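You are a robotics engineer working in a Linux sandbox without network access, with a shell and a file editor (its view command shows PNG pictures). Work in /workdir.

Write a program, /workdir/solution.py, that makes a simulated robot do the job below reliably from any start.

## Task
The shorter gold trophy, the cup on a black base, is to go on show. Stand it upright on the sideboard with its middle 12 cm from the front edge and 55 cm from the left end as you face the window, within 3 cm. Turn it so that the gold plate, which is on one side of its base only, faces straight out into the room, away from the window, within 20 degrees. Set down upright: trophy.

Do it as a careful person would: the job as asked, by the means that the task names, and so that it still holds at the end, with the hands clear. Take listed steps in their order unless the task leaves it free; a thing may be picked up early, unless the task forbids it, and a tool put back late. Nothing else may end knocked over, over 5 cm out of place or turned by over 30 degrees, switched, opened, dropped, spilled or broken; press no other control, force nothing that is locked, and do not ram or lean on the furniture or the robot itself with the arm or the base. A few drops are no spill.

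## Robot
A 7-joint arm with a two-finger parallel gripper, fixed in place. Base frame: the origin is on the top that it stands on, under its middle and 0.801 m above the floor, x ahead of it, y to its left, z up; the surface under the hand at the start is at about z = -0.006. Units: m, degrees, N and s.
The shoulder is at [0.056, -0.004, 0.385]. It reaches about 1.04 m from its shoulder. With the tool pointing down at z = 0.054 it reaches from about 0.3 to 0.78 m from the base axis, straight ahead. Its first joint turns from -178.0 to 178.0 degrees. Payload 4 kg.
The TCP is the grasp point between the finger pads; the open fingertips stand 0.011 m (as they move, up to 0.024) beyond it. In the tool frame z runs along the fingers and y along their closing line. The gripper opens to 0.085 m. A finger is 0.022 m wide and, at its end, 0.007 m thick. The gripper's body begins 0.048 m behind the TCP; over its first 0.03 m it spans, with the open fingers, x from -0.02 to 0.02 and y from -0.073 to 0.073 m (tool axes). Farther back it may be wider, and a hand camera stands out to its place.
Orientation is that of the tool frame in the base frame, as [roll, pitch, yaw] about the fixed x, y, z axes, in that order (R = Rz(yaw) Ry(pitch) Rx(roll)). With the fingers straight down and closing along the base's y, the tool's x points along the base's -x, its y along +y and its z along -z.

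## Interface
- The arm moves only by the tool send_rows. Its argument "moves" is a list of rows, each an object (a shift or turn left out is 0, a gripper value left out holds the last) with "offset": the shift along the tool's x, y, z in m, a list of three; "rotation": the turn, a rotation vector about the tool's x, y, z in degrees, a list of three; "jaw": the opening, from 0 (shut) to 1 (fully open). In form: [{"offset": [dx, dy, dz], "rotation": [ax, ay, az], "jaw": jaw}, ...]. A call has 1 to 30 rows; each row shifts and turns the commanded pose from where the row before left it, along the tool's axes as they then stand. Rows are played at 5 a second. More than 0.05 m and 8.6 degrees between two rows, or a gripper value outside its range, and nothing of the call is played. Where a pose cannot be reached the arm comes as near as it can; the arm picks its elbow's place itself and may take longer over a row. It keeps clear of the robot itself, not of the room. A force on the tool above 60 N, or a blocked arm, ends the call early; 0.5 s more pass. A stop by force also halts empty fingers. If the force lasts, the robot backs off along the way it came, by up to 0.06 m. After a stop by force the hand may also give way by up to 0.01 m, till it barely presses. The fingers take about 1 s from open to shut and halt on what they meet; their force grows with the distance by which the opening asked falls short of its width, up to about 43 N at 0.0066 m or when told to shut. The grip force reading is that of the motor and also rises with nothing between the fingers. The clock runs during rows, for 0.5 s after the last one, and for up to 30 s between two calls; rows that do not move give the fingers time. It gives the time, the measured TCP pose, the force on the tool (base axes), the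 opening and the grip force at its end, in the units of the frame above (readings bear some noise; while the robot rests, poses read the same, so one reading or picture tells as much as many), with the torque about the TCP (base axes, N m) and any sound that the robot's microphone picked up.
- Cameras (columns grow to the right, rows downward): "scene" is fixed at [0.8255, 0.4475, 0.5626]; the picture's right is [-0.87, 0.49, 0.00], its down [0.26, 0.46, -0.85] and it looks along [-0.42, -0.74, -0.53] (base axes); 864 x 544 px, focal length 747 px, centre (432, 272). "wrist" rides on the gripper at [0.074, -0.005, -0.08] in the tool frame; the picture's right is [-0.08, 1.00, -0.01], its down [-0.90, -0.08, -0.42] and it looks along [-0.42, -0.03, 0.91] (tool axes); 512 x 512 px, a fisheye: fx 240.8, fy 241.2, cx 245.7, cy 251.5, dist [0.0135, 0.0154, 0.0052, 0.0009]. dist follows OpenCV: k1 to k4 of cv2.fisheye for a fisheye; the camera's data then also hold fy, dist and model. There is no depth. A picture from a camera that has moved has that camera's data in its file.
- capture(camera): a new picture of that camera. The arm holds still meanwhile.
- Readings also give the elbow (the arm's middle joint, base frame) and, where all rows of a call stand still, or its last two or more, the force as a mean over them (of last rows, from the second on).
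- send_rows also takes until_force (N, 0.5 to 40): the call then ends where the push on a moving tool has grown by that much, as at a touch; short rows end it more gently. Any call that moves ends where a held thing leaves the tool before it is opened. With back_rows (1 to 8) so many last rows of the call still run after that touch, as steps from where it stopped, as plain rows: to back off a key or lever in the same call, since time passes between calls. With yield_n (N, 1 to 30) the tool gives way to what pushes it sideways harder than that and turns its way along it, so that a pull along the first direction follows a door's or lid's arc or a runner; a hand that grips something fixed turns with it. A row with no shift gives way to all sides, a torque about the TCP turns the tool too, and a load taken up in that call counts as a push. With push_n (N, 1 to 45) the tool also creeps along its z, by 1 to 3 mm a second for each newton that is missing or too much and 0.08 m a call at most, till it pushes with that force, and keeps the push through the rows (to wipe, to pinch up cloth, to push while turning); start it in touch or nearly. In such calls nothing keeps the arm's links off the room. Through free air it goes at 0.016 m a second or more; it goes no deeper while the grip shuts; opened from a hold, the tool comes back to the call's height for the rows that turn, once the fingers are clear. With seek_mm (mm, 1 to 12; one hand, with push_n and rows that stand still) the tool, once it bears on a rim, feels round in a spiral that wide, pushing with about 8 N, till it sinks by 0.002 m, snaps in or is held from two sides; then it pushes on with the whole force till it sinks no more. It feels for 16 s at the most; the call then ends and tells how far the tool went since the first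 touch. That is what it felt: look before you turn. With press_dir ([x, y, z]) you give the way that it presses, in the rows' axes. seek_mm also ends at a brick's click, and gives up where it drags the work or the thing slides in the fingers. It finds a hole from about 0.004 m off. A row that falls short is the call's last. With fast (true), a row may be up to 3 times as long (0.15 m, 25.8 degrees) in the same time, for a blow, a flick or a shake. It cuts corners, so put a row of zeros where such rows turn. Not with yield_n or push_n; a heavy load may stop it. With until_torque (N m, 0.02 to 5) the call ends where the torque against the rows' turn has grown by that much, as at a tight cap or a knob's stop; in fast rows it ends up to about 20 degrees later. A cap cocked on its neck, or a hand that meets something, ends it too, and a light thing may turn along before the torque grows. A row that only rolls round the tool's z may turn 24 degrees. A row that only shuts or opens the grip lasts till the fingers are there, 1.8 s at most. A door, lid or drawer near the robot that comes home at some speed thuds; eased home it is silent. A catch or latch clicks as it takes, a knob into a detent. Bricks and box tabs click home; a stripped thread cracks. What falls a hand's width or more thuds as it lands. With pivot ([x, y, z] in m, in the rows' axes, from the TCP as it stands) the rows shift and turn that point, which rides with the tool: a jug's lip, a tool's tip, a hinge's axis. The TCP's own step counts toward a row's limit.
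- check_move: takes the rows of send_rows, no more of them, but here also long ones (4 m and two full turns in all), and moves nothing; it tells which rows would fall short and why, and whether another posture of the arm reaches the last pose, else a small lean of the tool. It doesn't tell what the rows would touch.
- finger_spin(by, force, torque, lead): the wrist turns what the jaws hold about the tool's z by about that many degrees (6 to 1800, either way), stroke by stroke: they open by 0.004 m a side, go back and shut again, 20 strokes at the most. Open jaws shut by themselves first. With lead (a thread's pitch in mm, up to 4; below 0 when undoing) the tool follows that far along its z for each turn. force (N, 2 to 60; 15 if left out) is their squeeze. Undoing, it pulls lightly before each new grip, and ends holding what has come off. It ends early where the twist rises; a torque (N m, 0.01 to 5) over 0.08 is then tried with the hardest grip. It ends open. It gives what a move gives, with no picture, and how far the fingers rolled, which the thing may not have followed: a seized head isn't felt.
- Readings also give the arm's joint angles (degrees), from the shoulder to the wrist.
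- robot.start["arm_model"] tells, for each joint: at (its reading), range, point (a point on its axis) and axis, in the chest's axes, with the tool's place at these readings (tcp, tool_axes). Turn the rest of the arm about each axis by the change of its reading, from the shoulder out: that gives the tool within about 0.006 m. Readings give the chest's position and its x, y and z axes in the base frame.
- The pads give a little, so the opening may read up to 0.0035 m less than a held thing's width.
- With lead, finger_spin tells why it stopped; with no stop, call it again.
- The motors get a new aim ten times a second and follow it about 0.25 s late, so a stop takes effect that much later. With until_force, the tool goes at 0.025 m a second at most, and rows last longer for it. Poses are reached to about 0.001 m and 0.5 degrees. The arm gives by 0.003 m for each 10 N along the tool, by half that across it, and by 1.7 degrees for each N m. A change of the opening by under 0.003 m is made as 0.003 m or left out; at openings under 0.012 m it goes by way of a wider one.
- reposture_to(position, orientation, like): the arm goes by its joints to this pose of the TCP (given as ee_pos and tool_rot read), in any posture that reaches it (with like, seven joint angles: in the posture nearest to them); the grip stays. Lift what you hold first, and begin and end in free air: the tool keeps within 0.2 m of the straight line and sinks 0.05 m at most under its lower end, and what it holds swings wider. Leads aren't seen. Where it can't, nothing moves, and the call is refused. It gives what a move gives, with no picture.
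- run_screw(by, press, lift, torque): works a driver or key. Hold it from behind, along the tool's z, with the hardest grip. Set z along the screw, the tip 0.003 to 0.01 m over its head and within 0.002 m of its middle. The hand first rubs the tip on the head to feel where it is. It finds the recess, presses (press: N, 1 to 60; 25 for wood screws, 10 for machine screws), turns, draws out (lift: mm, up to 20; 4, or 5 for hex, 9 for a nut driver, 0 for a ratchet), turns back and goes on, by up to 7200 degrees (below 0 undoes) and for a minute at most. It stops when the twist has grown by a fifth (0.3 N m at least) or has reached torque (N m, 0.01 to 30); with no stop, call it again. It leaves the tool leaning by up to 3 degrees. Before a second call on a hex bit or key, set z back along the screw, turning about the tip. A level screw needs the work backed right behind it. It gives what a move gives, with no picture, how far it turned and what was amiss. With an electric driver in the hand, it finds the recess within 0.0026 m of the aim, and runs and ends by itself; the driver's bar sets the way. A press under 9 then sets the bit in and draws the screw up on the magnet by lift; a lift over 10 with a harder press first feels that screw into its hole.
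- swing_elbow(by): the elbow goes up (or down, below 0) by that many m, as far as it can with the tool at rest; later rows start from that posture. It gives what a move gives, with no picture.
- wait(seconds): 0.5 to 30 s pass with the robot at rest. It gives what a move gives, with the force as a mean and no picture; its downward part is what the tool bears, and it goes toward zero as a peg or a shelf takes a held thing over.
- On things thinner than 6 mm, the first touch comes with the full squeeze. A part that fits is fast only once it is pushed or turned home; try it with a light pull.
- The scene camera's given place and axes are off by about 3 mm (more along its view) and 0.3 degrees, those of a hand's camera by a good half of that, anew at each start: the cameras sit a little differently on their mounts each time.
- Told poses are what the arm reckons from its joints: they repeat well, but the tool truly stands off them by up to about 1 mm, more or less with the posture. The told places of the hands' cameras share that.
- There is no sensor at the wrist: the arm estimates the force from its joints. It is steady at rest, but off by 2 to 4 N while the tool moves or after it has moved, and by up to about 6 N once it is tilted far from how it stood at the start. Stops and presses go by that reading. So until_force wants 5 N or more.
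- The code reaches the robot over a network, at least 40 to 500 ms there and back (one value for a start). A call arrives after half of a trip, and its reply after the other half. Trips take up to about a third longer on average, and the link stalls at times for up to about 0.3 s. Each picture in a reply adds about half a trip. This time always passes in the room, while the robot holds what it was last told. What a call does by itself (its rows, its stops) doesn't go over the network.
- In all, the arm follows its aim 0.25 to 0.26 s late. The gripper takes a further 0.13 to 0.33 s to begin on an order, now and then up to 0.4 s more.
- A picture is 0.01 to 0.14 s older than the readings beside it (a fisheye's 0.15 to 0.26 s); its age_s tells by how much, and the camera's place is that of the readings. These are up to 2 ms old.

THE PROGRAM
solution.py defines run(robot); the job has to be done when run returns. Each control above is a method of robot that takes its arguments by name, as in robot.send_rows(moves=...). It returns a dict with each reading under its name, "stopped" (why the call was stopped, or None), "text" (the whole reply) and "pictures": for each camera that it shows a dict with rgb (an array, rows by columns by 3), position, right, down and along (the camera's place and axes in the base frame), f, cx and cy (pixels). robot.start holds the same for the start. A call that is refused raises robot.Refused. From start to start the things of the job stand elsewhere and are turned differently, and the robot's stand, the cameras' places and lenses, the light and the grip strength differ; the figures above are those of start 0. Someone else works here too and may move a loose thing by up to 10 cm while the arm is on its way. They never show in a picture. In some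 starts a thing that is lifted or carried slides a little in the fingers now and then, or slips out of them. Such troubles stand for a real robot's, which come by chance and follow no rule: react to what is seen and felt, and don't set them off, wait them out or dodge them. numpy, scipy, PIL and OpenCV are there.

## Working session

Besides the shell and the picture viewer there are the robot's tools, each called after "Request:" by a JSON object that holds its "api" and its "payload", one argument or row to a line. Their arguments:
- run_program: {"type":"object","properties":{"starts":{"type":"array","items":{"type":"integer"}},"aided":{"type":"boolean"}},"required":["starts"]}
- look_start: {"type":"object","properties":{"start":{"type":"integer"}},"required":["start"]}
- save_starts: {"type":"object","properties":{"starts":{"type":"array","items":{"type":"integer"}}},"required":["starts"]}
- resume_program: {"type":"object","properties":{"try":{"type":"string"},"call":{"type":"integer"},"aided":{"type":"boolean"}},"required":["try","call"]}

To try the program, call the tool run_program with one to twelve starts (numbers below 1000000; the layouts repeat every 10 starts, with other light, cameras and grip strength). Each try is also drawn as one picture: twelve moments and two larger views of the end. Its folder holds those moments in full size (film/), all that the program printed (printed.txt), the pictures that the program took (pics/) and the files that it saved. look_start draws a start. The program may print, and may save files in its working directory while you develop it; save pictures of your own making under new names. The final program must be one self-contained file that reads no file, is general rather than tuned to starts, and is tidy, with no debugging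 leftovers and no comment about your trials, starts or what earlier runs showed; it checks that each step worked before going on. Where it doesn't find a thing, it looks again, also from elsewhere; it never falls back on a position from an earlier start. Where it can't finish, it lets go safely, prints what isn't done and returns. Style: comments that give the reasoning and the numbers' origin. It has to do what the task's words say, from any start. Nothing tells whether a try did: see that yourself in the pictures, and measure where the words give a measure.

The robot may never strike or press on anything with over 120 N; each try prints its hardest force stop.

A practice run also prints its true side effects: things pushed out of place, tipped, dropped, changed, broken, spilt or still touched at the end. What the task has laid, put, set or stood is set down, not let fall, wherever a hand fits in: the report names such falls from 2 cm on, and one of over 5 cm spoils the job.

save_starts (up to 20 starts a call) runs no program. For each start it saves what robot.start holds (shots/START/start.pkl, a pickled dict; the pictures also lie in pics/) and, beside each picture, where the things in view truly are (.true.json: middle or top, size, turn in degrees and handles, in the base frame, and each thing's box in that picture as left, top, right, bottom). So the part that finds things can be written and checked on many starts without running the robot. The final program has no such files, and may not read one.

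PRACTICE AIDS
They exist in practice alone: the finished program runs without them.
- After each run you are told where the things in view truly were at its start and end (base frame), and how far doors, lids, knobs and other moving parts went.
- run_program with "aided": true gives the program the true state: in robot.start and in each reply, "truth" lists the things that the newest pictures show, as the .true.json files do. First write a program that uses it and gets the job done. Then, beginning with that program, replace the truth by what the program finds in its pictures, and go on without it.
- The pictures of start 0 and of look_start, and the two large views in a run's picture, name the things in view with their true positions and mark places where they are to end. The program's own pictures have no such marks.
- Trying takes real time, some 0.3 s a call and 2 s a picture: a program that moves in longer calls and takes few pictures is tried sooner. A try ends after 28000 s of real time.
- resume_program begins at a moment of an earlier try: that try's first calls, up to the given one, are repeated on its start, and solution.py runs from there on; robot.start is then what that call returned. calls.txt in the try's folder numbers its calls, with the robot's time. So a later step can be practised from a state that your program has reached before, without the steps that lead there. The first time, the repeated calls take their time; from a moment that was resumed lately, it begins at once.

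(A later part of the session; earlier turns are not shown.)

```bash
cd /workdir && sed -n 1,420p solution.py
```

```text
"""Put the shorter gold trophy on show on the sideboard, its plate toward the room.

The hand camera measures the sideboard's front edge, left end and height, and
finds the trophy by fitting its outline. The hand takes the cup by the rim from
above, so that the base hangs under the grip and the wrist can turn it. It is
carried just clear of the top, set down by touch and checked in new pictures.

Units are metres, degrees and newtons, in the robot's base frame.
"""
import itertools

import cv2
import numpy as np
from scipy import ndimage
from scipy.optimize import least_squares
from scipy.spatial import cKDTree
from scipy.spatial.transform import Rotation

# The task's measures. Of its 3 cm and 20 degrees, over half is kept back for measuring error.
FROM_FRONT, FROM_END = 0.12, 0.55
PLACE_TOLERANCE, TURN_TOLERANCE = 0.012, 8.0

# From the sideboard's front edge to the upstand on the wall, read off pictures.
BOARD_DEPTH = 0.455

# The trophy's shape in parts of its height, read off pictures. Its size varies,
# so the height is fitted, beginning from these guesses.
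HEIGHT_GUESSES = (0.175, 0.195, 0.215)
BASE_HALF, BASE_TOP = 0.138, 0.195
RIM_LEVEL, RIM_RADIUS = 0.98, 0.174
CUP_LEVELS = (BASE_TOP, 0.28, 0.46, 0.63, 0.83, RIM_LEVEL, 1.0)
CUP_RADII = (0.092, 0.032, 0.038, 0.095, 0.118, RIM_RADIUS, 0.157)
PLATE_HALF_WIDTH, PLATE_HALF_HEIGHT = 0.10, 0.04
# A cylinder that holds the taller trophy with its flame, and that cup's height.
TALL_RADIUS, TALL_HEIGHT, TALL_CUP = 0.04, 0.36, 0.22

FULL_OPENING = 0.085
UP = np.array([0.0, 0.0, 1.0])


class CannotFinish(Exception):
    """The job cannot go on; the message says why."""


# ------------------------------------------------------------------ geometry

def wrap(angle, period=360.0):
    """The equivalent angle nearest to zero."""
    return (angle + period / 2) % period - period / 2


def level(angle):
    """Level unit vector(s) with the given bearing."""
    a = np.radians(angle)
    return np.stack([np.cos(a), np.sin(a), np.zeros_like(a)], -1)


def bearing(vector):
    return np.degrees(np.arctan2(vector[..., 1], vector[..., 0]))


def length(vector):
    return np.linalg.norm(vector, axis=-1)


def unit(vector):
    return vector / np.maximum(length(vector), 1e-12)[..., None]


def ramp(value, zero, one):
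    """A soft threshold."""
    return np.clip((value - zero) / (one - zero), 0.0, 1.0)


def combinations(*ranges):
    """Every combination of the ranges' values, one to a row."""
    return np.stack(np.meshgrid(*ranges, indexing="ij"), -1).reshape(-1, len(ranges)).astype(float)


# A pose is [x, y, z, heading, tilt_x, tilt_y]: a turn about the vertical, then a
# tilt given as a level rotation vector. Headings are not wrapped, so the way from
# one pose to another says which way round to turn. A trophy's pose is that of the
# middle of its underside, and has its height as a seventh number.
X, Y, Z, HEADING, TILT_X, TILT_Y, HEIGHT = range(7)


def axes_of(pose):
    """Rotation matrices of one pose or of an array of poses."""
    flat = np.reshape(pose, (-1, np.shape(pose)[-1]))
    tilt = Rotation.from_rotvec(np.c_[flat[:, [TILT_X, TILT_Y]], np.zeros(len(flat))], degrees=True)
    turn = Rotation.from_rotvec(np.outer(flat[:, HEADING], UP), degrees=True)
    return (tilt * turn).as_matrix().reshape(np.shape(pose)[:-1] + (3, 3))


def pose_of(position, axes, heading_near):
    """The pose with these axes whose heading is nearest to `heading_near`."""
    hinge = np.cross(UP, axes[:, 2])
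    tilt = unit(hinge) * np.degrees(np.arctan2(length(hinge), axes[2, 2]))
    heading = bearing(Rotation.from_rotvec(-tilt, degrees=True).apply(axes[:, 0]))
    return np.r_[position, heading_near + wrap(heading - heading_near), tilt[:2]]


def tool_axes(pose):
    """An untilted hand points down, with its camera on the side of its heading."""
    return axes_of(pose) * [1, -1, -1]


# ------------------------------------------------------------------ pictures

class View:
    """A picture with its camera model and the colour measures used on it."""

    def __init__(self, picture, hand=None, opening=None):
        self.lens = picture
        self.origin = np.array(picture["position"], float)
        self.axes = np.array([picture[k] for k in ("right", "down", "along")], float).T
        rgb = cv2.GaussianBlur(np.asarray(picture["rgb"], np.float32), (0, 0), 0.6)
        self.field = np.ones(rgb.shape[:2], np.uint8)
        if hand is not None:
            self.mask_hand(hand, opening)
        inside = self.field > 0
        # Ratios, taken against the picture's own middle values, cancel exposure and
        # colour cast. The 10 added keeps the grain of black things from looking coloured.
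        self.light = rgb.mean(2) / np.median(rgb.mean(2)[inside])
        self.yellow = np.log((rgb[..., :2].mean(2) + 10) / (rgb[..., 2] + 10))
        self.yellow -= np.percentile(self.yellow[inside], 70)
        self.gold = ramp(self.yellow, 0.12, 0.36)
        self.black = ramp(self.light, 0.7, 0.45) * (1 - self.gold)
        # The gripper has no gold on it: a gold patch in its place is the cup, between the fingers.
        cup = ndimage.binary_opening((self.gold > 0.7) & (self.light > 0.15), iterations=3)
        self.usable = np.uint8(inside | ndimage.binary_dilation(cup, iterations=7))

    def mask_hand(self, hand, opening):
        """Leave out the fisheye's dark border, beyond 63 degrees, and the gripper."""
        border = self.pixels(level(np.arange(0, 360, 5)) * np.tan(np.radians(63)) + UP)
        self.field[:] = 0
        cv2.fillConvexPoly(self.field, np.int32(border.round()), 1)
        half = opening / 2
        tip = 0.011 + 0.3 * (FULL_OPENING - opening)  # the tips advance as they shut
        # Boxes in the tool frame as half depth, y range and z range: pad, knuckle, link, palm, body.
        boxes = [(0.012, (half - 0.002, half + 0.012), (-0.03, tip)),
                 (0.016, (half - 0.003, half + 0.032), (-0.05, tip - 0.041)),
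                 (0.02, (half - 0.016, 0.075), (-0.075, -0.048)),
                 (0.02, (0.0, 0.04), (-0.075, -0.052)),
                 (0.038, (0.0, 0.075), (-0.09, -0.066))]
        for (depth, ys, zs), side in itertools.product(boxes, (1, -1)):
            box = combinations(np.linspace(-depth, depth, 3), side * np.linspace(*ys, 5), np.linspace(*zs, 5))
            corners = self.project(hand[:3] + box @ tool_axes(hand).T)
            cv2.fillConvexPoly(self.field, cv2.convexHull(np.int32(corners.round())), 0)

    def pixels(self, local):
        """Pixels of points that are given in the camera's own axes."""
        lens = self.lens
        if lens.get("model") == "fisheye":
            off_axis = np.maximum(length(local[..., :2]), 1e-9)
            angle = np.arctan2(off_axis, local[..., 2])
            scale = angle * np.polyval([*lens["dist"][::-1], 1.0], angle ** 2) / off_axis
        else:
            scale = 1 / np.maximum(local[..., 2], 1e-6)
        focal = [lens["f"], lens.get("fy", lens["f"])]
        return local[..., :2] * scale[..., None] * focal + [lens["cx"] - 0.5, lens["cy"] - 0.5]

    def project(self, points):
        return self.pixels((points - self.origin) @ self.axes)

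    def sample(self, image, pixels):
        """Values of `image` at the pixels; NaN where the picture shows nothing of use."""
        where = [pixels[..., 1], pixels[..., 0]]
        seen = ndimage.map_coordinates(self.usable, where, order=0)
        return np.where(seen, ndimage.map_coordinates(image, where, order=1), np.nan)

    def read(self, image, points):
        return self.sample(image, self.project(points))


def known_mean(values, axis=-1, at_least=0.5):
    """Mean of the values that are not NaN; 0 where too small a share is known."""
    known = np.isfinite(values)
    mean = np.nansum(values, axis) / np.maximum(known.sum(axis), 1)
    return np.where(known.mean(axis) >= at_least, mean, 0.0)


# ------------------------------------------------------------- the sideboard

class Board:
    """The sideboard's top: `along` runs to its left end and `out` into the room."""

    def __init__(self, heading, front=0.0, end=0.0, top=0.0):
        self.heading, self.front, self.end, self.top = heading, front, end, top
        self.along, self.out = level(heading), level(heading + 90)

    def point(self, ahead, behind_front, above=0.0):
        """The point `ahead` of the robot along the sideboard and so far behind its edge."""
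        return (np.multiply.outer(ahead, self.along) + (self.top + above) * UP
                + np.multiply.outer(self.front - behind_front, self.out))

    def behind_front(self, points):
        return self.front - points @ self.out

    def goal(self):
        return self.point(self.end - FROM_END, FROM_FRONT)


def room_heading(views):
    """The bearing, up to quarter turns, shared by sideboard, window and floor tiles.

    Level lines keep their bearing when a picture is laid onto a level plane.
    """
    votes = np.zeros(180)
    steps = np.arange(-1.6, 1.6, 0.005)
    for view in views:
        plane = view.origin + combinations(steps, steps, [-1.0])
        flat = np.log(view.read(view.light, plane).reshape(len(steps), -1) + 0.1)
        dx, dy = (ndimage.gaussian_filter(flat, 1.5, order=order) for order in ((1, 0), (0, 1)))
        known = np.isfinite(dx + dy)
        votes += np.histogram(np.degrees(np.arctan2(dy, dx))[known] % 90, 180, (0, 90),
                              weights=ramp(np.hypot(dx, dy)[known], 0.004, 0.03))[0]
    return (np.argmax(ndimage.gaussian_filter1d(votes, 2, mode="wrap")) + 0.5) / 2


def top_edge(view, starts, outward, reach):
    """Points of the straight edge at which the top ends, going `outward` from `starts`.

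    The wood is yellower than floor and wall. Shadows hardly change that, and gold
    and black things are left out. Returns no points if there is no such edge.
    """
    pitch = 0.002
    steps = np.arange(0.0, reach, pitch)
    plane = starts[:, None] + steps[:, None] * outward
    yellow = view.read(view.yellow, plane)
    yellow[view.read(ndimage.maximum_filter(view.gold + (view.light < 0.4), 3), plane) > 0.6] = np.nan

    def fall(cells):
        padded = np.pad(yellow, ((0, 0), (cells, cells)), constant_values=np.nan)
        window = np.lib.stride_tricks.sliding_window_view(padded, 2 * cells + 1, axis=1)
        return known_mean(window[..., :cells] - window[..., :cells:-1])

    # A vote among slightly slanted lines finds the edge; capping each vote lets a
    # long faint edge win over a short strong one.
    wide, narrow = fall(20), fall(5)
    votes = np.clip(wide, -0.08, 0.08) + np.clip(narrow, -0.08, 0.08)
    rows = np.arange(len(starts))[:, None]
    offsets = length(starts - starts[0])[:, None] / pitch
    lines = np.concatenate([np.arange(len(steps)) + np.int32(np.round(slant * (offsets - offsets.mean())))
                            for slant in np.linspace(-0.06, 0.06, 25)], axis=1).clip(0, len(steps) - 1)
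    line = lines[:, [np.argmax(votes[rows, lines].mean(0))]]
    near = (line + np.arange(-7, 8)).clip(0, len(steps) - 1)
    peak = narrow[rows, near].max(1)
    weight = np.maximum(narrow[rows, near] - 0.5 * peak[:, None], 1e-9)
    found = (peak > 0.025) & (wide[rows, line][:, 0] > 0.025)
    points = starts + np.outer((weight * steps[near]).sum(1) / weight.sum(1), outward)
    return points[found] if found.mean() > 0.3 else points[:0]


def front_points(view, board):
    """The robot stands on the top, so the front edge is sought outward from its own line."""
    starts = np.outer(np.arange(0.25, 1.0, 0.005), board.along) - 0.02 * board.out + board.top * UP
    return top_edge(view, starts, board.out, BOARD_DEPTH)


def end_points(view, board):
    """The left end is sought in the bare strip along the front edge."""
    return top_edge(view, board.point(0.75, np.arange(0.015, 0.105, 0.002)), board.along, 0.85)


def fit_board(views, rough):
    """The Board that explains the edges in all views, or None if they do not agree on one.

    Seen from different places, the edges coincide only at the top's true height.
    """
    fronts = [(view.origin, front_points(view, rough)) for view in views]
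    ends = [(view.origin, end_points(view, rough)) for view in views]

    def misses(sightings, normal, offset, top):
        """For each view, the angles (rad) by which its edge points miss the edge."""
        return [unit(points - eye) @ unit((eye[Z] - top) * normal + (offset - eye @ normal) * UP)
                for eye, points in sightings if len(points)]

    def both_misses(values):
        board = Board(*values)
        return misses(fronts, board.out, board.front, board.top), misses(ends, board.along, board.end, board.top)

    best, most = None, 0
    for _, points in ends:
        if len(points):
            guess = [rough.heading, rough.front, np.median(points @ rough.along), rough.top]
            values = least_squares(lambda v: np.concatenate(sum(both_misses(v), [])), guess,
                                   loss="cauchy", f_scale=0.004, x_scale=[100, 1, 1, 1]).x
            # A view agrees within 0.009 rad, two pixels. The top is within about 1 cm of z = 0.
            agreeing = [sum(np.median(np.abs(m)) < 0.009 for m in edge) for edge in both_misses(values)]
            if min(agreeing) >= 2 and abs(values[3]) < 0.025 and sum(agreeing) > most:
                best, most = Board(*values), sum(agreeing)
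    return best


def low_obstacles(views, board):
    """Points of the top under black things wider than the trophy's base, like the disc player."""
    ahead, behind = np.meshgrid(np.arange(0.0, board.end, 0.01), np.arange(0.0, BOARD_DEPTH, 0.01))
    plane = board.point(ahead, behind)
    # Such a point is black in every view, unless a gold cup stands in front of it.
    black = np.fmin.reduce([view.read(view.black + ndimage.maximum_filter(view.gold, 9), plane) for view in views]) > 0.5
    return plane[ndimage.binary_opening(black, np.ones((10, 10)))]


# -------------------------------------------------------------- the trophies

def cup_likeness(view, feet, height):
    """How gold a cup standing at each of `feet` looks, and how black its base, from 0 to 1."""
    toward = bearing(view.origin - feet)[:, None]

    def ring(image, radius, height_share, angles):
        points = feet[:, None] + height * (radius * level(toward + angles) + height_share * UP)
        return known_mean(view.read(image, points))

    # Gold is wanted along the axis and within the rim, but not outside the rim or beside the stem.
    axis = feet[:, None] + height * np.outer(np.linspace(0.22, 0.95, 12), UP)
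    gold = (known_mean(view.read(view.gold, axis), at_least=0.6)
            * (1 + ring(view.gold, 0.12, RIM_LEVEL, np.arange(0, 360, 45))) / 2
            * (1 - 0.5 * ring(view.gold, 0.22, RIM_LEVEL, np.arange(90, 271, 45)))
            * (1 - 0.8 * ring(view.gold, 0.15, 0.3, np.array([-90, -60, 60, 90]))))
    return gold, ring(view.black, 0.12, 0.16, np.arange(-100, 101, 20))


def behind_or_before_cup(eye, points):
    """Whether the lines of sight through the points meet the cup (trophy's axes and units)."""
    rays = points - eye
    # Each line is tried where it crosses the cup's levels and where it is nearest to the axis.
    crossings = (np.union1d(np.linspace(BASE_TOP, 1.0, 30), CUP_LEVELS) - eye[Z]) / (rays[:, [Z]] - 1e-12)
    nearest = -(rays[:, :2] @ eye[:2]) / (length(rays[:, :2]) ** 2 + 1e-12)
    tried = eye + rays[:, None] * np.c_[crossings, nearest][..., None]
    return (length(tried[..., :2]) < np.interp(tried[..., Z].round(6), CUP_LEVELS, CUP_RADII, 0, 0)).any(1)


def outline(eye):
    """The trophy's outline from `eye`: points, tangents, outward directions and which are gold."""
    parts = []
    for ring, spacing in ((0, 24), (-2, 10), (-1, 10)):  # the cup's foot, rim and lip
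        for angle in np.arange(0, 360, spacing):
            parts.append((CUP_RADII[ring] * level(angle) + CUP_LEVELS[ring] * UP, level(angle + 90), level(angle), True))
    # From steeply above, the cup's flanks mirror the top and show no clear edge.
    for share in np.linspace(0.42, 0.92, 11) if unit(eye - 0.6 * UP)[Z] < 0.8 else ():
        radius, above = np.interp([share, share + 0.001], CUP_LEVELS, CUP_RADII)
        flare = (above - radius) / 0.001
        # A line of sight grazes a cone at this cosine of the angle round from the eye.
        grazing = (radius + flare * (eye[Z] - share)) / max(length(eye[:2]), 1e-9)
        for side in (1, -1) if abs(grazing) < 1 else ():
            out = level(bearing(eye) + side * np.degrees(np.arccos(grazing)))
            parts.append((radius * out + share * UP, flare * out + UP, out, True))
    middle, half = BASE_TOP / 2 * UP, np.array([BASE_HALF, BASE_HALF, BASE_TOP / 2])
    for shown, hidden in itertools.permutations(np.r_[np.eye(3), -np.eye(3)], 2):
        edge = middle + (shown + hidden) * half
        if shown @ hidden == 0 and shown @ (eye - edge) > 0 > hidden @ (eye - edge):
            tangent = np.cross(shown, hidden)
            parts += [(edge + share * tangent * half, tangent, unit(shown + hidden), False)
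                      for share in np.linspace(-0.8, 0.8, 4 if tangent[Z] else 10)]
    points, tangents, outward, gold = (np.array(column) for column in zip(*parts))
    across = unit(np.cross(points - eye, tangents))
    across *= np.sign((across * outward).sum(1))[:, None]
    free = ~behind_or_before_cup(eye, points + 0.003 * across) & ~behind_or_before_cup(eye, points + 0.02 * across)
    free &= gold | ~behind_or_before_cup(eye, points - 0.02 * across)
    return points[free], tangents[free], across[free], gold[free]


def on_trophy(trophy, points):
    """Base-frame places of points that are given in the trophy's axes and units."""
    return trophy[:3] + trophy[HEIGHT] * points @ axes_of(trophy).T


def eye_from(trophy, view):
    return (view.origin - trophy[:3]) @ axes_of(trophy) / trophy[HEIGHT]


def rim_of(trophy):
    return on_trophy(trophy, RIM_LEVEL * UP)


def upright_under(rim, heading, height):
    return np.r_[rim - RIM_LEVEL * height * UP, heading, 0, 0, height]


# Which numbers of a trophy's pose a fit may change.
STANDING = [X, Y, HEADING, HEIGHT]         # upright on the known top, of unknown size
HELD = [X, Y, Z, HEADING, TILT_X, TILT_Y]  # of known size, free in the air


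def fit_trophy(view, guess, free):
    """Draw the outline onto the picture's edges by changing the `free` numbers of the pose.

    Returns the pose, and the shares of the cup's and the base's outline that lie on edges.
    """
    trophy = np.array(guess, float)
    nudges = np.diag([0.001, 0.001, 0.001, 1.0, 0.3, 0.3, 0.001])[free]
    # Edges are sought across the outline, ever less far as the fit closes in.
    for search in (0.012, 0.009, 0.007, 0.005, 0.004, 0.003, 0.003):
        points, tangents, outward, gold = outline(eye_from(trophy, view))
        pixels = view.project(on_trophy(trophy, points))
        normals = unit(view.project(on_trophy(trophy, points + 0.01 * tangents)) - pixels)[:, ::-1] * [1, -1]
        shift = view.project(on_trophy(trophy, points + search / trophy[HEIGHT] * outward)) - pixels
        reach = (shift * normals).sum(1)
        normals *= np.sign(reach)[:, None]
        offsets = np.outer(np.maximum(np.abs(reach), 2.5), np.linspace(-1, 1, 41))

        def beside(image, distance):
            return view.sample(image, pixels[:, None] + (offsets + distance)[..., None] * normals[:, None])

        # The cup ends where the yellow falls, the base where the black gives way to light.
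        cup_edge = (beside(view.yellow, -1) - beside(view.yellow, 1)) * beside(view.gold, -2) * (1 - beside(view.gold, 3))
        base_edge = (np.log((beside(view.light, 1) + 0.1) / (beside(view.light, -1) + 0.1))
                     * beside(view.black, -2) * (1 - beside(view.gold, 2)))
        strength = np.where(gold[:, None], cup_edge, base_edge)
        seen = np.isfinite(strength[:, 20])
        strength = np.nan_to_num(strength) * (1 - 0.4 * np.linspace(-1, 1, 41) ** 2)
        miss = offsets[np.arange(len(points)), strength.argmax(1)]
        found = seen & (strength.max(1) > 0.06)
        if found.sum() < 15:
            return trophy, 0.0, 0.0
        slopes = np.stack([((view.project(on_trophy(trophy + nudge, points)) - pixels) * normals).sum(1)
                           for nudge in nudges], 1)
        step = np.zeros(len(free))
        for _ in range(4):  # damped least squares, reweighted so that stray edges count for little
```

```bash
cd /workdir && sed -n 421,800p solution.py
```

```text
            weight = found / (1 + ((miss - slopes @ step) / (0.3 * offsets[:, -1])) ** 2)
            step = np.linalg.solve(slopes.T * weight @ slopes + 0.02 * np.eye(len(free)), slopes.T @ (weight * miss))
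        trophy += step @ nudges
    # Gold pales toward a light background, which draws its edge in by up to two pixels.
    on_edge = found & (np.abs(miss - slopes @ step) < np.maximum(0.4 * offsets[:, -1], 2.0 * gold))
    # A part that is mostly hidden counts as mostly unconfirmed.
    cup, base = (on_edge[part].sum() / max(seen[part].sum(), 0.7 * part.sum(), 15)
                 for part in (points[:, Z] > 0.3, points[:, Z] <= 0.3))
    return trophy, cup, base


def convincing(cup, base):
    """Less is asked of the base, whose outline is lost in shadow and against the black disc player."""
    return cup > 0.55 and base > 0.35


def find_trophy(view, top, tall=None):
    """The pose (heading up to quarter turns) of the gold cup on a black base, or None.

    It is not sought at `tall`, where the other trophy is known to stand.
    """
    # Every place within the arm's reach is tried at which the cup's foot would look gold.
    steps = np.arange(-1.1, 1.1, 0.004)
    feet = combinations(steps, steps, [top])
    feet = feet[view.read(view.gold, feet + 0.23 * HEIGHT_GUESSES[1] * UP) > 0.3]
    if tall is not None:
        feet = feet[length(feet - tall) > TALL_RADIUS]
    if not len(feet):
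        return None
    scores = np.array([np.prod(cup_likeness(view, feet, height), 0) for height in HEIGHT_GUESSES])
    fits = []
    for _ in range(3):
        size, place = np.unravel_index(scores.argmax(), scores.shape)
        if scores[size, place] < 0.2:
            break
        for heading in (0, 22, 45, 67):
            trophy, cup, base = fit_trophy(view, np.r_[feet[place], heading, 0, 0, HEIGHT_GUESSES[size]], STANDING)
            # The fitted base itself must be black: a shadow beside the other trophy's is not enough.
            black = cup_likeness(view, trophy[None, :3], trophy[HEIGHT])[1][0]
            if convincing(cup, base) and black > 0.5 and 0.15 < trophy[HEIGHT] < 0.24:
                fits.append((cup + base, trophy))
        scores[:, length(feet - feet[place]) < 0.025] = 0
    # Faint edges draw the heading in slowly, so the best fit gets a second pass.
    return fit_trophy(view, max(fits, key=lambda fit: fit[0])[1], STANDING)[0] if fits else None


def find_fallen_trophy(view, board, height):
    """The pose of the trophy if it lies on its rim and a side of its base; else None."""
    def lying(foot, toward):
        tilt = np.degrees(np.arccos(RIM_RADIUS - BASE_HALF)) * level(toward + 90)
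        return np.r_[foot[:2], board.top + BASE_HALF * height, toward, tilt[:2], height]

    # Places are tried for the middle of the bowl, which is at 0.7 of the height.
    bowls = board.point(*combinations(np.arange(0.2, board.end, 0.005), np.arange(0.0, BOARD_DEPTH, 0.005)).T,
                        above=height * (BASE_HALF + RIM_RADIUS) / 2)
    bowls = bowls[view.read(view.gold, bowls) > 0.5]
    best, most = None, 0.4
    for toward in np.arange(0, 360, 4) if len(bowls) else ():
        def share(image, levels, offsets):
            spots = combinations(np.subtract(levels, 0.7), offsets) @ level(np.array([toward, toward + 90]))
            return known_mean(view.read(image, bowls[:, None] + height * spots))

        scores = (share(view.gold, np.linspace(0.25, 0.6, 6), [0]) * share(view.gold, (0.65, 0.8, 0.95), (-0.07, 0.07))
                  * share(view.black, (0.03, 0.17), (-0.1, 0, 0.1)) * (1 - share(view.gold, (0.35, 0.45), (-0.1, 0.1))))
        if scores.max() > most:
            best, most = lying(bowls[scores.argmax()] - 0.7 * height * level(toward), toward), scores.max()
    if best is None:
        return None
    # The first fit gives the direction; the second lays the trophy back onto the top.
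    best = fit_trophy(view, best, [X, Y, HEADING, TILT_X, TILT_Y])[0]
    trophy, cup, base = fit_trophy(view, lying(best, bearing(rim_of(best) - best[:3])), [X, Y])
    return trophy if convincing(cup, base) else None


def find_tall_trophy(view, board, short):
    """The likeliest place of the gold cup on a light base, and its likeness from 0 to 1."""
    feet = board.point(*combinations(np.arange(0.2, board.end, 0.003), np.arange(0.0, BOARD_DEPTH, 0.003)).T)
    feet = feet[view.read(view.gold, feet + 0.2 * TALL_CUP * UP) > 0.3]
    for share in (0.2, 0.5, 0.7, 0.9) if short is not None else ():
        stem = (feet + share * TALL_CUP * UP - short[:3]) @ axes_of(short) / short[HEIGHT]
        feet = feet[~behind_or_before_cup(eye_from(short, view), stem)]
    if not len(feet):
        return None, 0.0
    gold, black = cup_likeness(view, feet, TALL_CUP)
    # The cup's foot, unlike the plate or the stem, is a gold disc about 3.5 cm wide.
    discs, circle = feet[:, None] + 0.175 * TALL_CUP * UP, level(np.arange(0, 360, 30))
    gold_within = known_mean(view.read(view.gold, discs + 0.012 * circle), at_least=0.9)
    bare_around = known_mean(view.read(1 - view.gold, discs + 0.024 * circle), at_least=0.9)
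    scores = gold * (1 - black) * (gold_within + bare_around - 1)
    return feet[scores.argmax()], scores.max()


def plate_evidence(view, trophy):
    """For the base's sides at heading + 0, 90, 180, 270: up to +1 for the plate, to -1 for bare."""
    evidence = np.zeros(4)
    eye = eye_from(trophy, view)
    for side in range(4):
        normal = level(90 * side)
        middle = BASE_HALF * normal + BASE_TOP / 2 * UP
        line = middle + np.outer(np.linspace(-0.8, 0.8, 11) * PLATE_HALF_WIDTH, level(90 * side + 90))
        # Three lines along the plate, between two along the black margins under and over it.
        lines = on_trophy(trophy, line + np.outer([-1.7, -0.6, 0, 0.6, 1.7], PLATE_HALF_HEIGHT * UP)[:, None])
        light = view.read(view.light, lines).mean(1)
        if np.isfinite(light).all():
            # The plate is at least twice as light as its margin; a bare side is even.
            contrast = light[1:4].mean() / (min(light[0], light[4]) + 0.01)
            evidence[side] = (2 * ramp(contrast, 1.2, 1.8) - 1) * legibility(view.origin, view.lens["f"], trophy, side)
    return evidence


def legibility(eyes, focal, trophy, side):
    """How well, from 0 to 1, a plate on this side would show: not edge on, and some pixels high."""
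    normal = level(trophy[HEADING] + 90 * side)
    sight = eyes - trophy[:3] - trophy[HEIGHT] * (BASE_HALF * normal + BASE_TOP / 2 * UP)
    facing = unit(sight) @ normal
    pixels = facing * 2 * PLATE_HALF_HEIGHT * trophy[HEIGHT] * focal / length(sight)
    return ramp(facing, 0.28, 0.42) * ramp(pixels, 2.3, 4.0)


# ------------------------------------------------------------------- the arm

def straight(start, end, step=0.04, turn=8.0):
    """Poses, one to a row, from `start` to `end`, easing in and out."""
    change = end - start
    rows = max(length(change[:3]) / step, (abs(change[HEADING]) + length(change[TILT_X:TILT_Y + 1])) / turn)
    pace = np.r_[0.3, 0.7, np.ones(max(int(np.ceil(rows)) - 2, 0)), 0.7, 0.3]
    return start + np.outer(pace.cumsum() / pace.sum(), change)


class Arm:
    """Moves the hand through poses, and keeps the elbow up, away from the window."""

    def __init__(self, robot):
        self.robot, self.reading = robot, robot.start
        model = robot.start["arm_model"]
        shoulder, elbow, wrist = (np.array(model["point"][joint]) for joint in (1, 3, 5))
        self.upper_arm, self.forearm = length(elbow - shoulder), length(wrist - elbow)
        self.hand_length = length(model["tcp"] - wrist)
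        self.shoulder = np.r_[model["point"][0][:2], shoulder[Z]] + robot.start["chest position"]
        self.first_view = View(robot.start["pictures"]["wrist"], self.pose, self.opening)
        self.camera_place = (self.first_view.origin - self.pose[:3]) @ tool_axes(self.pose)
        self.camera_axes = tool_axes(self.pose).T @ self.first_view.axes

    @property
    def pose(self):
        """The hand's pose; the joints tell which way round its heading is wound."""
        axes = Rotation.from_euler("xyz", self.reading["tool_rot"], degrees=True).as_matrix()
        joints = self.reading["joint angles"]
        return pose_of(self.reading["ee_pos"], axes * [1, -1, -1], joints[0] - joints[2] + joints[6])

    @property
    def opening(self):
        return self.reading["width"]

    def bends(self, poses):
        """Joints 4, 6 and 7 (elbow, wrist and roll) at these poses, with the elbow up."""
        axes = tool_axes(poses)
        fingers = axes[..., 2]
        to_wrist = poses[..., :3] - self.hand_length * fingers - self.shoulder
        a, b, c = self.upper_arm, self.forearm, length(to_wrist)
        elbow = np.arccos(np.clip((c * c - a * a - b * b) / (2 * a * b), -1, 1))
        slope = np.arcsin(to_wrist[..., Z] / c) - np.arccos(np.clip((b * b + c * c - a * a) / (2 * b * c), -1, 1))
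        forearm = level(bearing(to_wrist)) * np.cos(slope)[..., None] + UP * np.sin(slope)[..., None]
        hinge = unit(np.cross(forearm, fingers))
        roll = np.degrees(np.arctan2((axes[..., 0] * hinge).sum(-1), -(axes[..., 1] * hinge).sum(-1)))
        wound = poses[..., HEADING] - bearing(to_wrist)
        wrist = np.arccos(np.clip((forearm * fingers).sum(-1), -1, 1))
        return np.degrees(elbow), np.degrees(wrist), wound + wrap(roll - wound)

    def ease(self, poses):
        """Degrees left in the tightest joint before it nears its end, where the arm would swing its elbow out."""
        elbow, wrist, roll = self.bends(poses)
        return np.min([elbow - 25, 122 - elbow, wrist - 15, 100 - wrist, 135 - np.abs(roll)], 0)

    def eyes(self, poses):
        return poses[..., :3] + tool_axes(poses) @ self.camera_place

    def would_see(self, poses, points):
        """For each pose, whether the open hand's camera would show all the points, 15 pixels clear of the gripper."""
        local = (points - self.eyes(poses)[:, None]) @ tool_axes(poses) @ self.camera_axes
        view = self.first_view
        return (view.sample(ndimage.distance_transform_edt(view.field), view.pixels(local)) > 15).all(1)

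    def send(self, rows, **options):
        """Play the rows; False if they were stopped early."""
        for first in range(0, len(rows), 30):
            self.reading = self.robot.send_rows(moves=rows[first:first + 30], **options)
            if self.reading["stopped"]:
                return False
        return True

    def follow(self, poses, **options):
        """Move through the poses; False if stopped early."""
        poses = np.vstack([self.pose, poses])
        axes = tool_axes(poses)
        rows = [{"offset": ((poses[i + 1, :3] - poses[i, :3]) @ axes[i]).tolist(),
                 "rotation": Rotation.from_matrix(axes[i].T @ axes[i + 1]).as_rotvec(degrees=True).tolist()}
                for i in range(len(poses) - 1)]
        # Two still rows let the arm settle, as a picture is up to 0.26 s older than its pose.
        return self.send(rows + [{"offset": [0, 0, 0]}] * 2, **options)

    def feel_toward(self, pose, step=0.005, force=8):
        """Creep to the pose; False if something was touched on the way."""
        return self.follow(straight(self.pose, pose, step), until_force=force)

    def glide(self, stations):
        """Pass the stations at about 5 cm and 25 degrees a second, so that what hangs from the hand does not swing."""
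        stations = np.vstack([self.pose, stations])
        steps = np.diff(stations, axis=0)
        rows = np.r_[0, np.cumsum(np.maximum(length(steps[:, :3]) / 0.01, np.abs(steps[:, HEADING:]).sum(1) / 5))]
        eased = rows[-1] * (1 - np.cos(np.linspace(0, np.pi, int(1.3 * rows[-1]) + 5)[1:])) / 2
        return self.follow(np.stack([np.interp(eased, rows, column) for column in stations.T], 1))

    def travel(self, *stations):
        """Move through free air and check the arrival."""
        for station in stations:
            if not self.follow(straight(self.pose, station)):
                raise CannotFinish(f"the arm was stopped on its way ({self.reading['stopped']})")
            self.raise_elbow()
        if length(self.pose[:3] - stations[-1][:3]) > 0.02:
            raise CannotFinish("the arm did not reach where it was sent")

    def raise_elbow(self):
        """The elbow drifts sideways as the hand travels; bring it back over the line to the wrist."""
        pose, joints = self.pose, self.reading["joint angles"]
        toward = bearing(pose[:3] - self.hand_length * tool_axes(pose)[:, 2] - self.shoulder)
        if abs((self.reading["elbow"] - self.shoulder) @ level(toward + 90)) > 0.06 and self.ease(pose) > 0:
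            elbow, wrist, roll = self.bends(pose)
            like = [float(angle) for angle in (toward, abs(joints[1]), 0, elbow, joints[4], wrist, roll)]
            try:
                self.reading = self.robot.reposture_to(position=self.reading["ee_pos"],
                                                       orientation=self.reading["tool_rot"], like=like)
            except self.robot.Refused:
                self.reading = self.robot.swing_elbow(by=0.1)

    def set_opening(self, opening):
        """Move the fingers in steps, so that they do not flick the cup, and wait for them."""
        steps = np.linspace(min(self.opening, FULL_OPENING), opening, 4)[1:].tolist()
        self.send([{"jaw": step / FULL_OPENING} for step in steps + steps[-1:] * 3])

    def look(self):
        return View(self.robot.capture(camera="wrist")["pictures"]["wrist"], self.pose, self.opening)

    def look_from_room(self):
        return View(self.robot.capture(camera="scene")["pictures"]["scene"])


# ------------------------------------------------------------------- the job

# Balls (x, y, z, radius in the tool frame) that hold the open fingers, the body and
# wrist, and the two cameras, from the robot's description and its pictures.
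HAND_BALLS = np.array(
    [(0, side * y, z, r) for side in (1, -1)
     for y, z, r in ((0.047, 0.0, 0.017), (0.055, -0.03, 0.024), (0.05, -0.065, 0.028))]
    + [(0, 0, z, r) for z, r in ((-0.095, 0.047), (-0.14, 0.06), (-0.2, 0.05), (-0.26, 0.06), (-0.31, 0.07))]
    + [(0.085, 0, -0.1, 0.033), (0.055, 0.025, -0.16, 0.035), (0.055, -0.025, -0.16, 0.035)])

LOW_HEIGHT = 0.07              # a little more than the disc player's height
OVERHEAD = TALL_HEIGHT + 0.05  # a TCP height at which the hand clears everything on the top
GRIP_DEPTH = 0.011  # the rim sits this far behind the TCP, in the upper part of the pads
PAD_END = 0.017     # the pads end about this far beyond the TCP at the rim's width
SQUEEZE = 0.004     # short of the rim's width: a grip of about 20 N, ample for so light a cup
HOVER = 0.065       # over the grip: the fingertips then clear the rim by over 3 cm
LIFT = 0.015        # the top is flat and bare, so the tall cup needs no more air under it


def raised(poses, by):
    return poses + by * np.eye(np.shape(poses)[-1])[Z]


def leaning(toward, lean):
    """The tilt that swings the fingers by `lean` degrees toward the bearing `toward`."""
    return level(toward - 90)[..., :2] * np.asarray(lean)[..., None]


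def grips_on(rim, headings, leans, depth):
    """Poses that grip the rim. They lean only about the closing line, so both pads lie flat on it."""
    grips = np.c_[np.tile(rim, (len(headings), 1)), headings, leaning(headings, leans)]
    grips[:, :3] += depth * tool_axes(grips)[..., 2]
    return grips


def carried(hand, trophy, places):
    """The hand's poses that bring the trophy, held as it is now, to the poses `places`."""
    turns = axes_of(places) @ axes_of(trophy).T
    return np.array([pose_of(place[:3] + turn @ (hand[:3] - trophy[:3]), turn @ axes_of(hand),
                             hand[HEADING] + place[HEADING] - trophy[HEADING])
                     for place, turn in zip(places, turns)])


class Job:
    """What is known of the room, and the steps of the job."""

    def __init__(self, robot):
        self.robot, self.arm = robot, Arm(robot)
        self.board = None
        self.low_things = np.zeros((0, 3))
        self.tall = None          # foot of the taller trophy
        self.tall_likeness = 0.0  # how clearly it was seen there
        self.trophy = None        # pose of the shorter one
        self.plate = np.zeros(4)  # evidence for the plate on each side of its base
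        self.at_cup = False       # the fingers are round the cup
        self.tried_grips = []

    # What the pictures tell

    def note(self, view, precise=True):
        """Take in a picture; tells whether it shows the trophy standing on the top."""
        seen = find_trophy(view, self.board.top, self.tall)
        tall, likeness = find_tall_trophy(view, self.board, seen if seen is not None else self.trophy)
        # A faint sighting is better than none; it gives way to a better one, or to any clear one.
        if likeness > np.clip(self.tall_likeness, 0.2, 0.35) and (precise or self.tall is None):
            self.tall, self.tall_likeness = tall, likeness
        if seen is None:
            return False
        unmoved = False
        if self.trophy is not None:
            turned = wrap(seen[HEADING] - self.trophy[HEADING], 90)
            seen[HEADING] = self.trophy[HEADING] + turned
            # Each camera's mounting allows an error of nearly 1 cm. A larger change means that
            # someone has moved it, and then the plate's side is no longer known.
            unmoved = length(seen[:2] - self.trophy[:2]) < 0.018 and abs(turned) < 12
        self.plate = self.plate * unmoved + plate_evidence(view, seen)
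        if precise or not unmoved:
            self.trophy = seen
        return True

    def note_rim(self, view, free):
        """From right over the cup, where the base is hidden, follow the trophy by its rim alone."""
        seen, cup, _ = fit_trophy(view, self.trophy, free)
        if cup < 0.7 or length(eye_from(seen, view)[:2]) > 1.9 * RIM_RADIUS:
            return False
        self.trophy = seen
        return True

    def open_sides(self):
        """The sides of the base that may still bear the plate."""
        sides = np.flatnonzero(self.plate > (0.5 if self.plate.max() > 0.5 else -0.7))
        return sides if len(sides) else np.arange(4)

    def turns_needed(self):
        """The turn that faces each of the open sides to the room."""
        return wrap(self.board.heading + 90 - self.trophy[HEADING] - 90 * self.open_sides())

    def off_goal(self):
        return length((self.trophy[:3] - self.board.goal())[:2])

    def on_show(self):
        return (self.plate.max() > 0.5 and self.off_goal() < PLACE_TOLERANCE
                and np.abs(self.turns_needed()).max() < TURN_TOLERANCE)

    # Getting about

    def clearance(self, poses, mind_cup=True):
        """The hand's least distance from the wall, the top's low things and the trophies."""
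        balls = poses[..., None, :3] + HAND_BALLS[:, :3] @ np.swapaxes(tool_axes(poses), -1, -2)

        def from_cylinder(offsets, radius, height):
            return np.hypot(np.maximum(length(offsets[..., :2]) - radius, 0), np.maximum(offsets[..., Z] - height, 0))

        over_top = balls[..., Z] - self.board.top
        gaps = [BOARD_DEPTH - self.board.behind_front(balls), over_top]
        if len(self.low_things) and over_top.min() < 2 * LOW_HEIGHT:
            aside = cKDTree(self.low_things[:, :2]).query(balls[..., :2])[0]
            gaps.append(np.hypot(aside, np.maximum(over_top - LOW_HEIGHT, 0)))
        if self.tall is not None:
            gaps.append(from_cylinder(balls - self.tall, TALL_RADIUS, TALL_HEIGHT))
        if mind_cup and self.trophy is not None:
            height = self.trophy[HEIGHT]
            gaps.append(from_cylinder((balls - self.trophy[:3]) @ axes_of(self.trophy), RIM_RADIUS * height, height))
        return (np.min(gaps, 0) - HAND_BALLS[:, 3]).min(-1)

    def strain(self, poses):
        """The cost of handling the cup in these poses: 1 mm less room counts like 1.5 degrees more lean."""
        gap, ease = self.clearance(poses, mind_cup=False).min(), self.arm.ease(poses).min()
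        return np.inf if gap < 0.006 or ease < 0 else 1500 * max(0.035 - gap, 0) + max(10 - ease, 0)

    def overlook(self, ahead, behind_front, lean):
        """A pose high over the top from which the camera looks along it."""
        heading = self.board.heading
```

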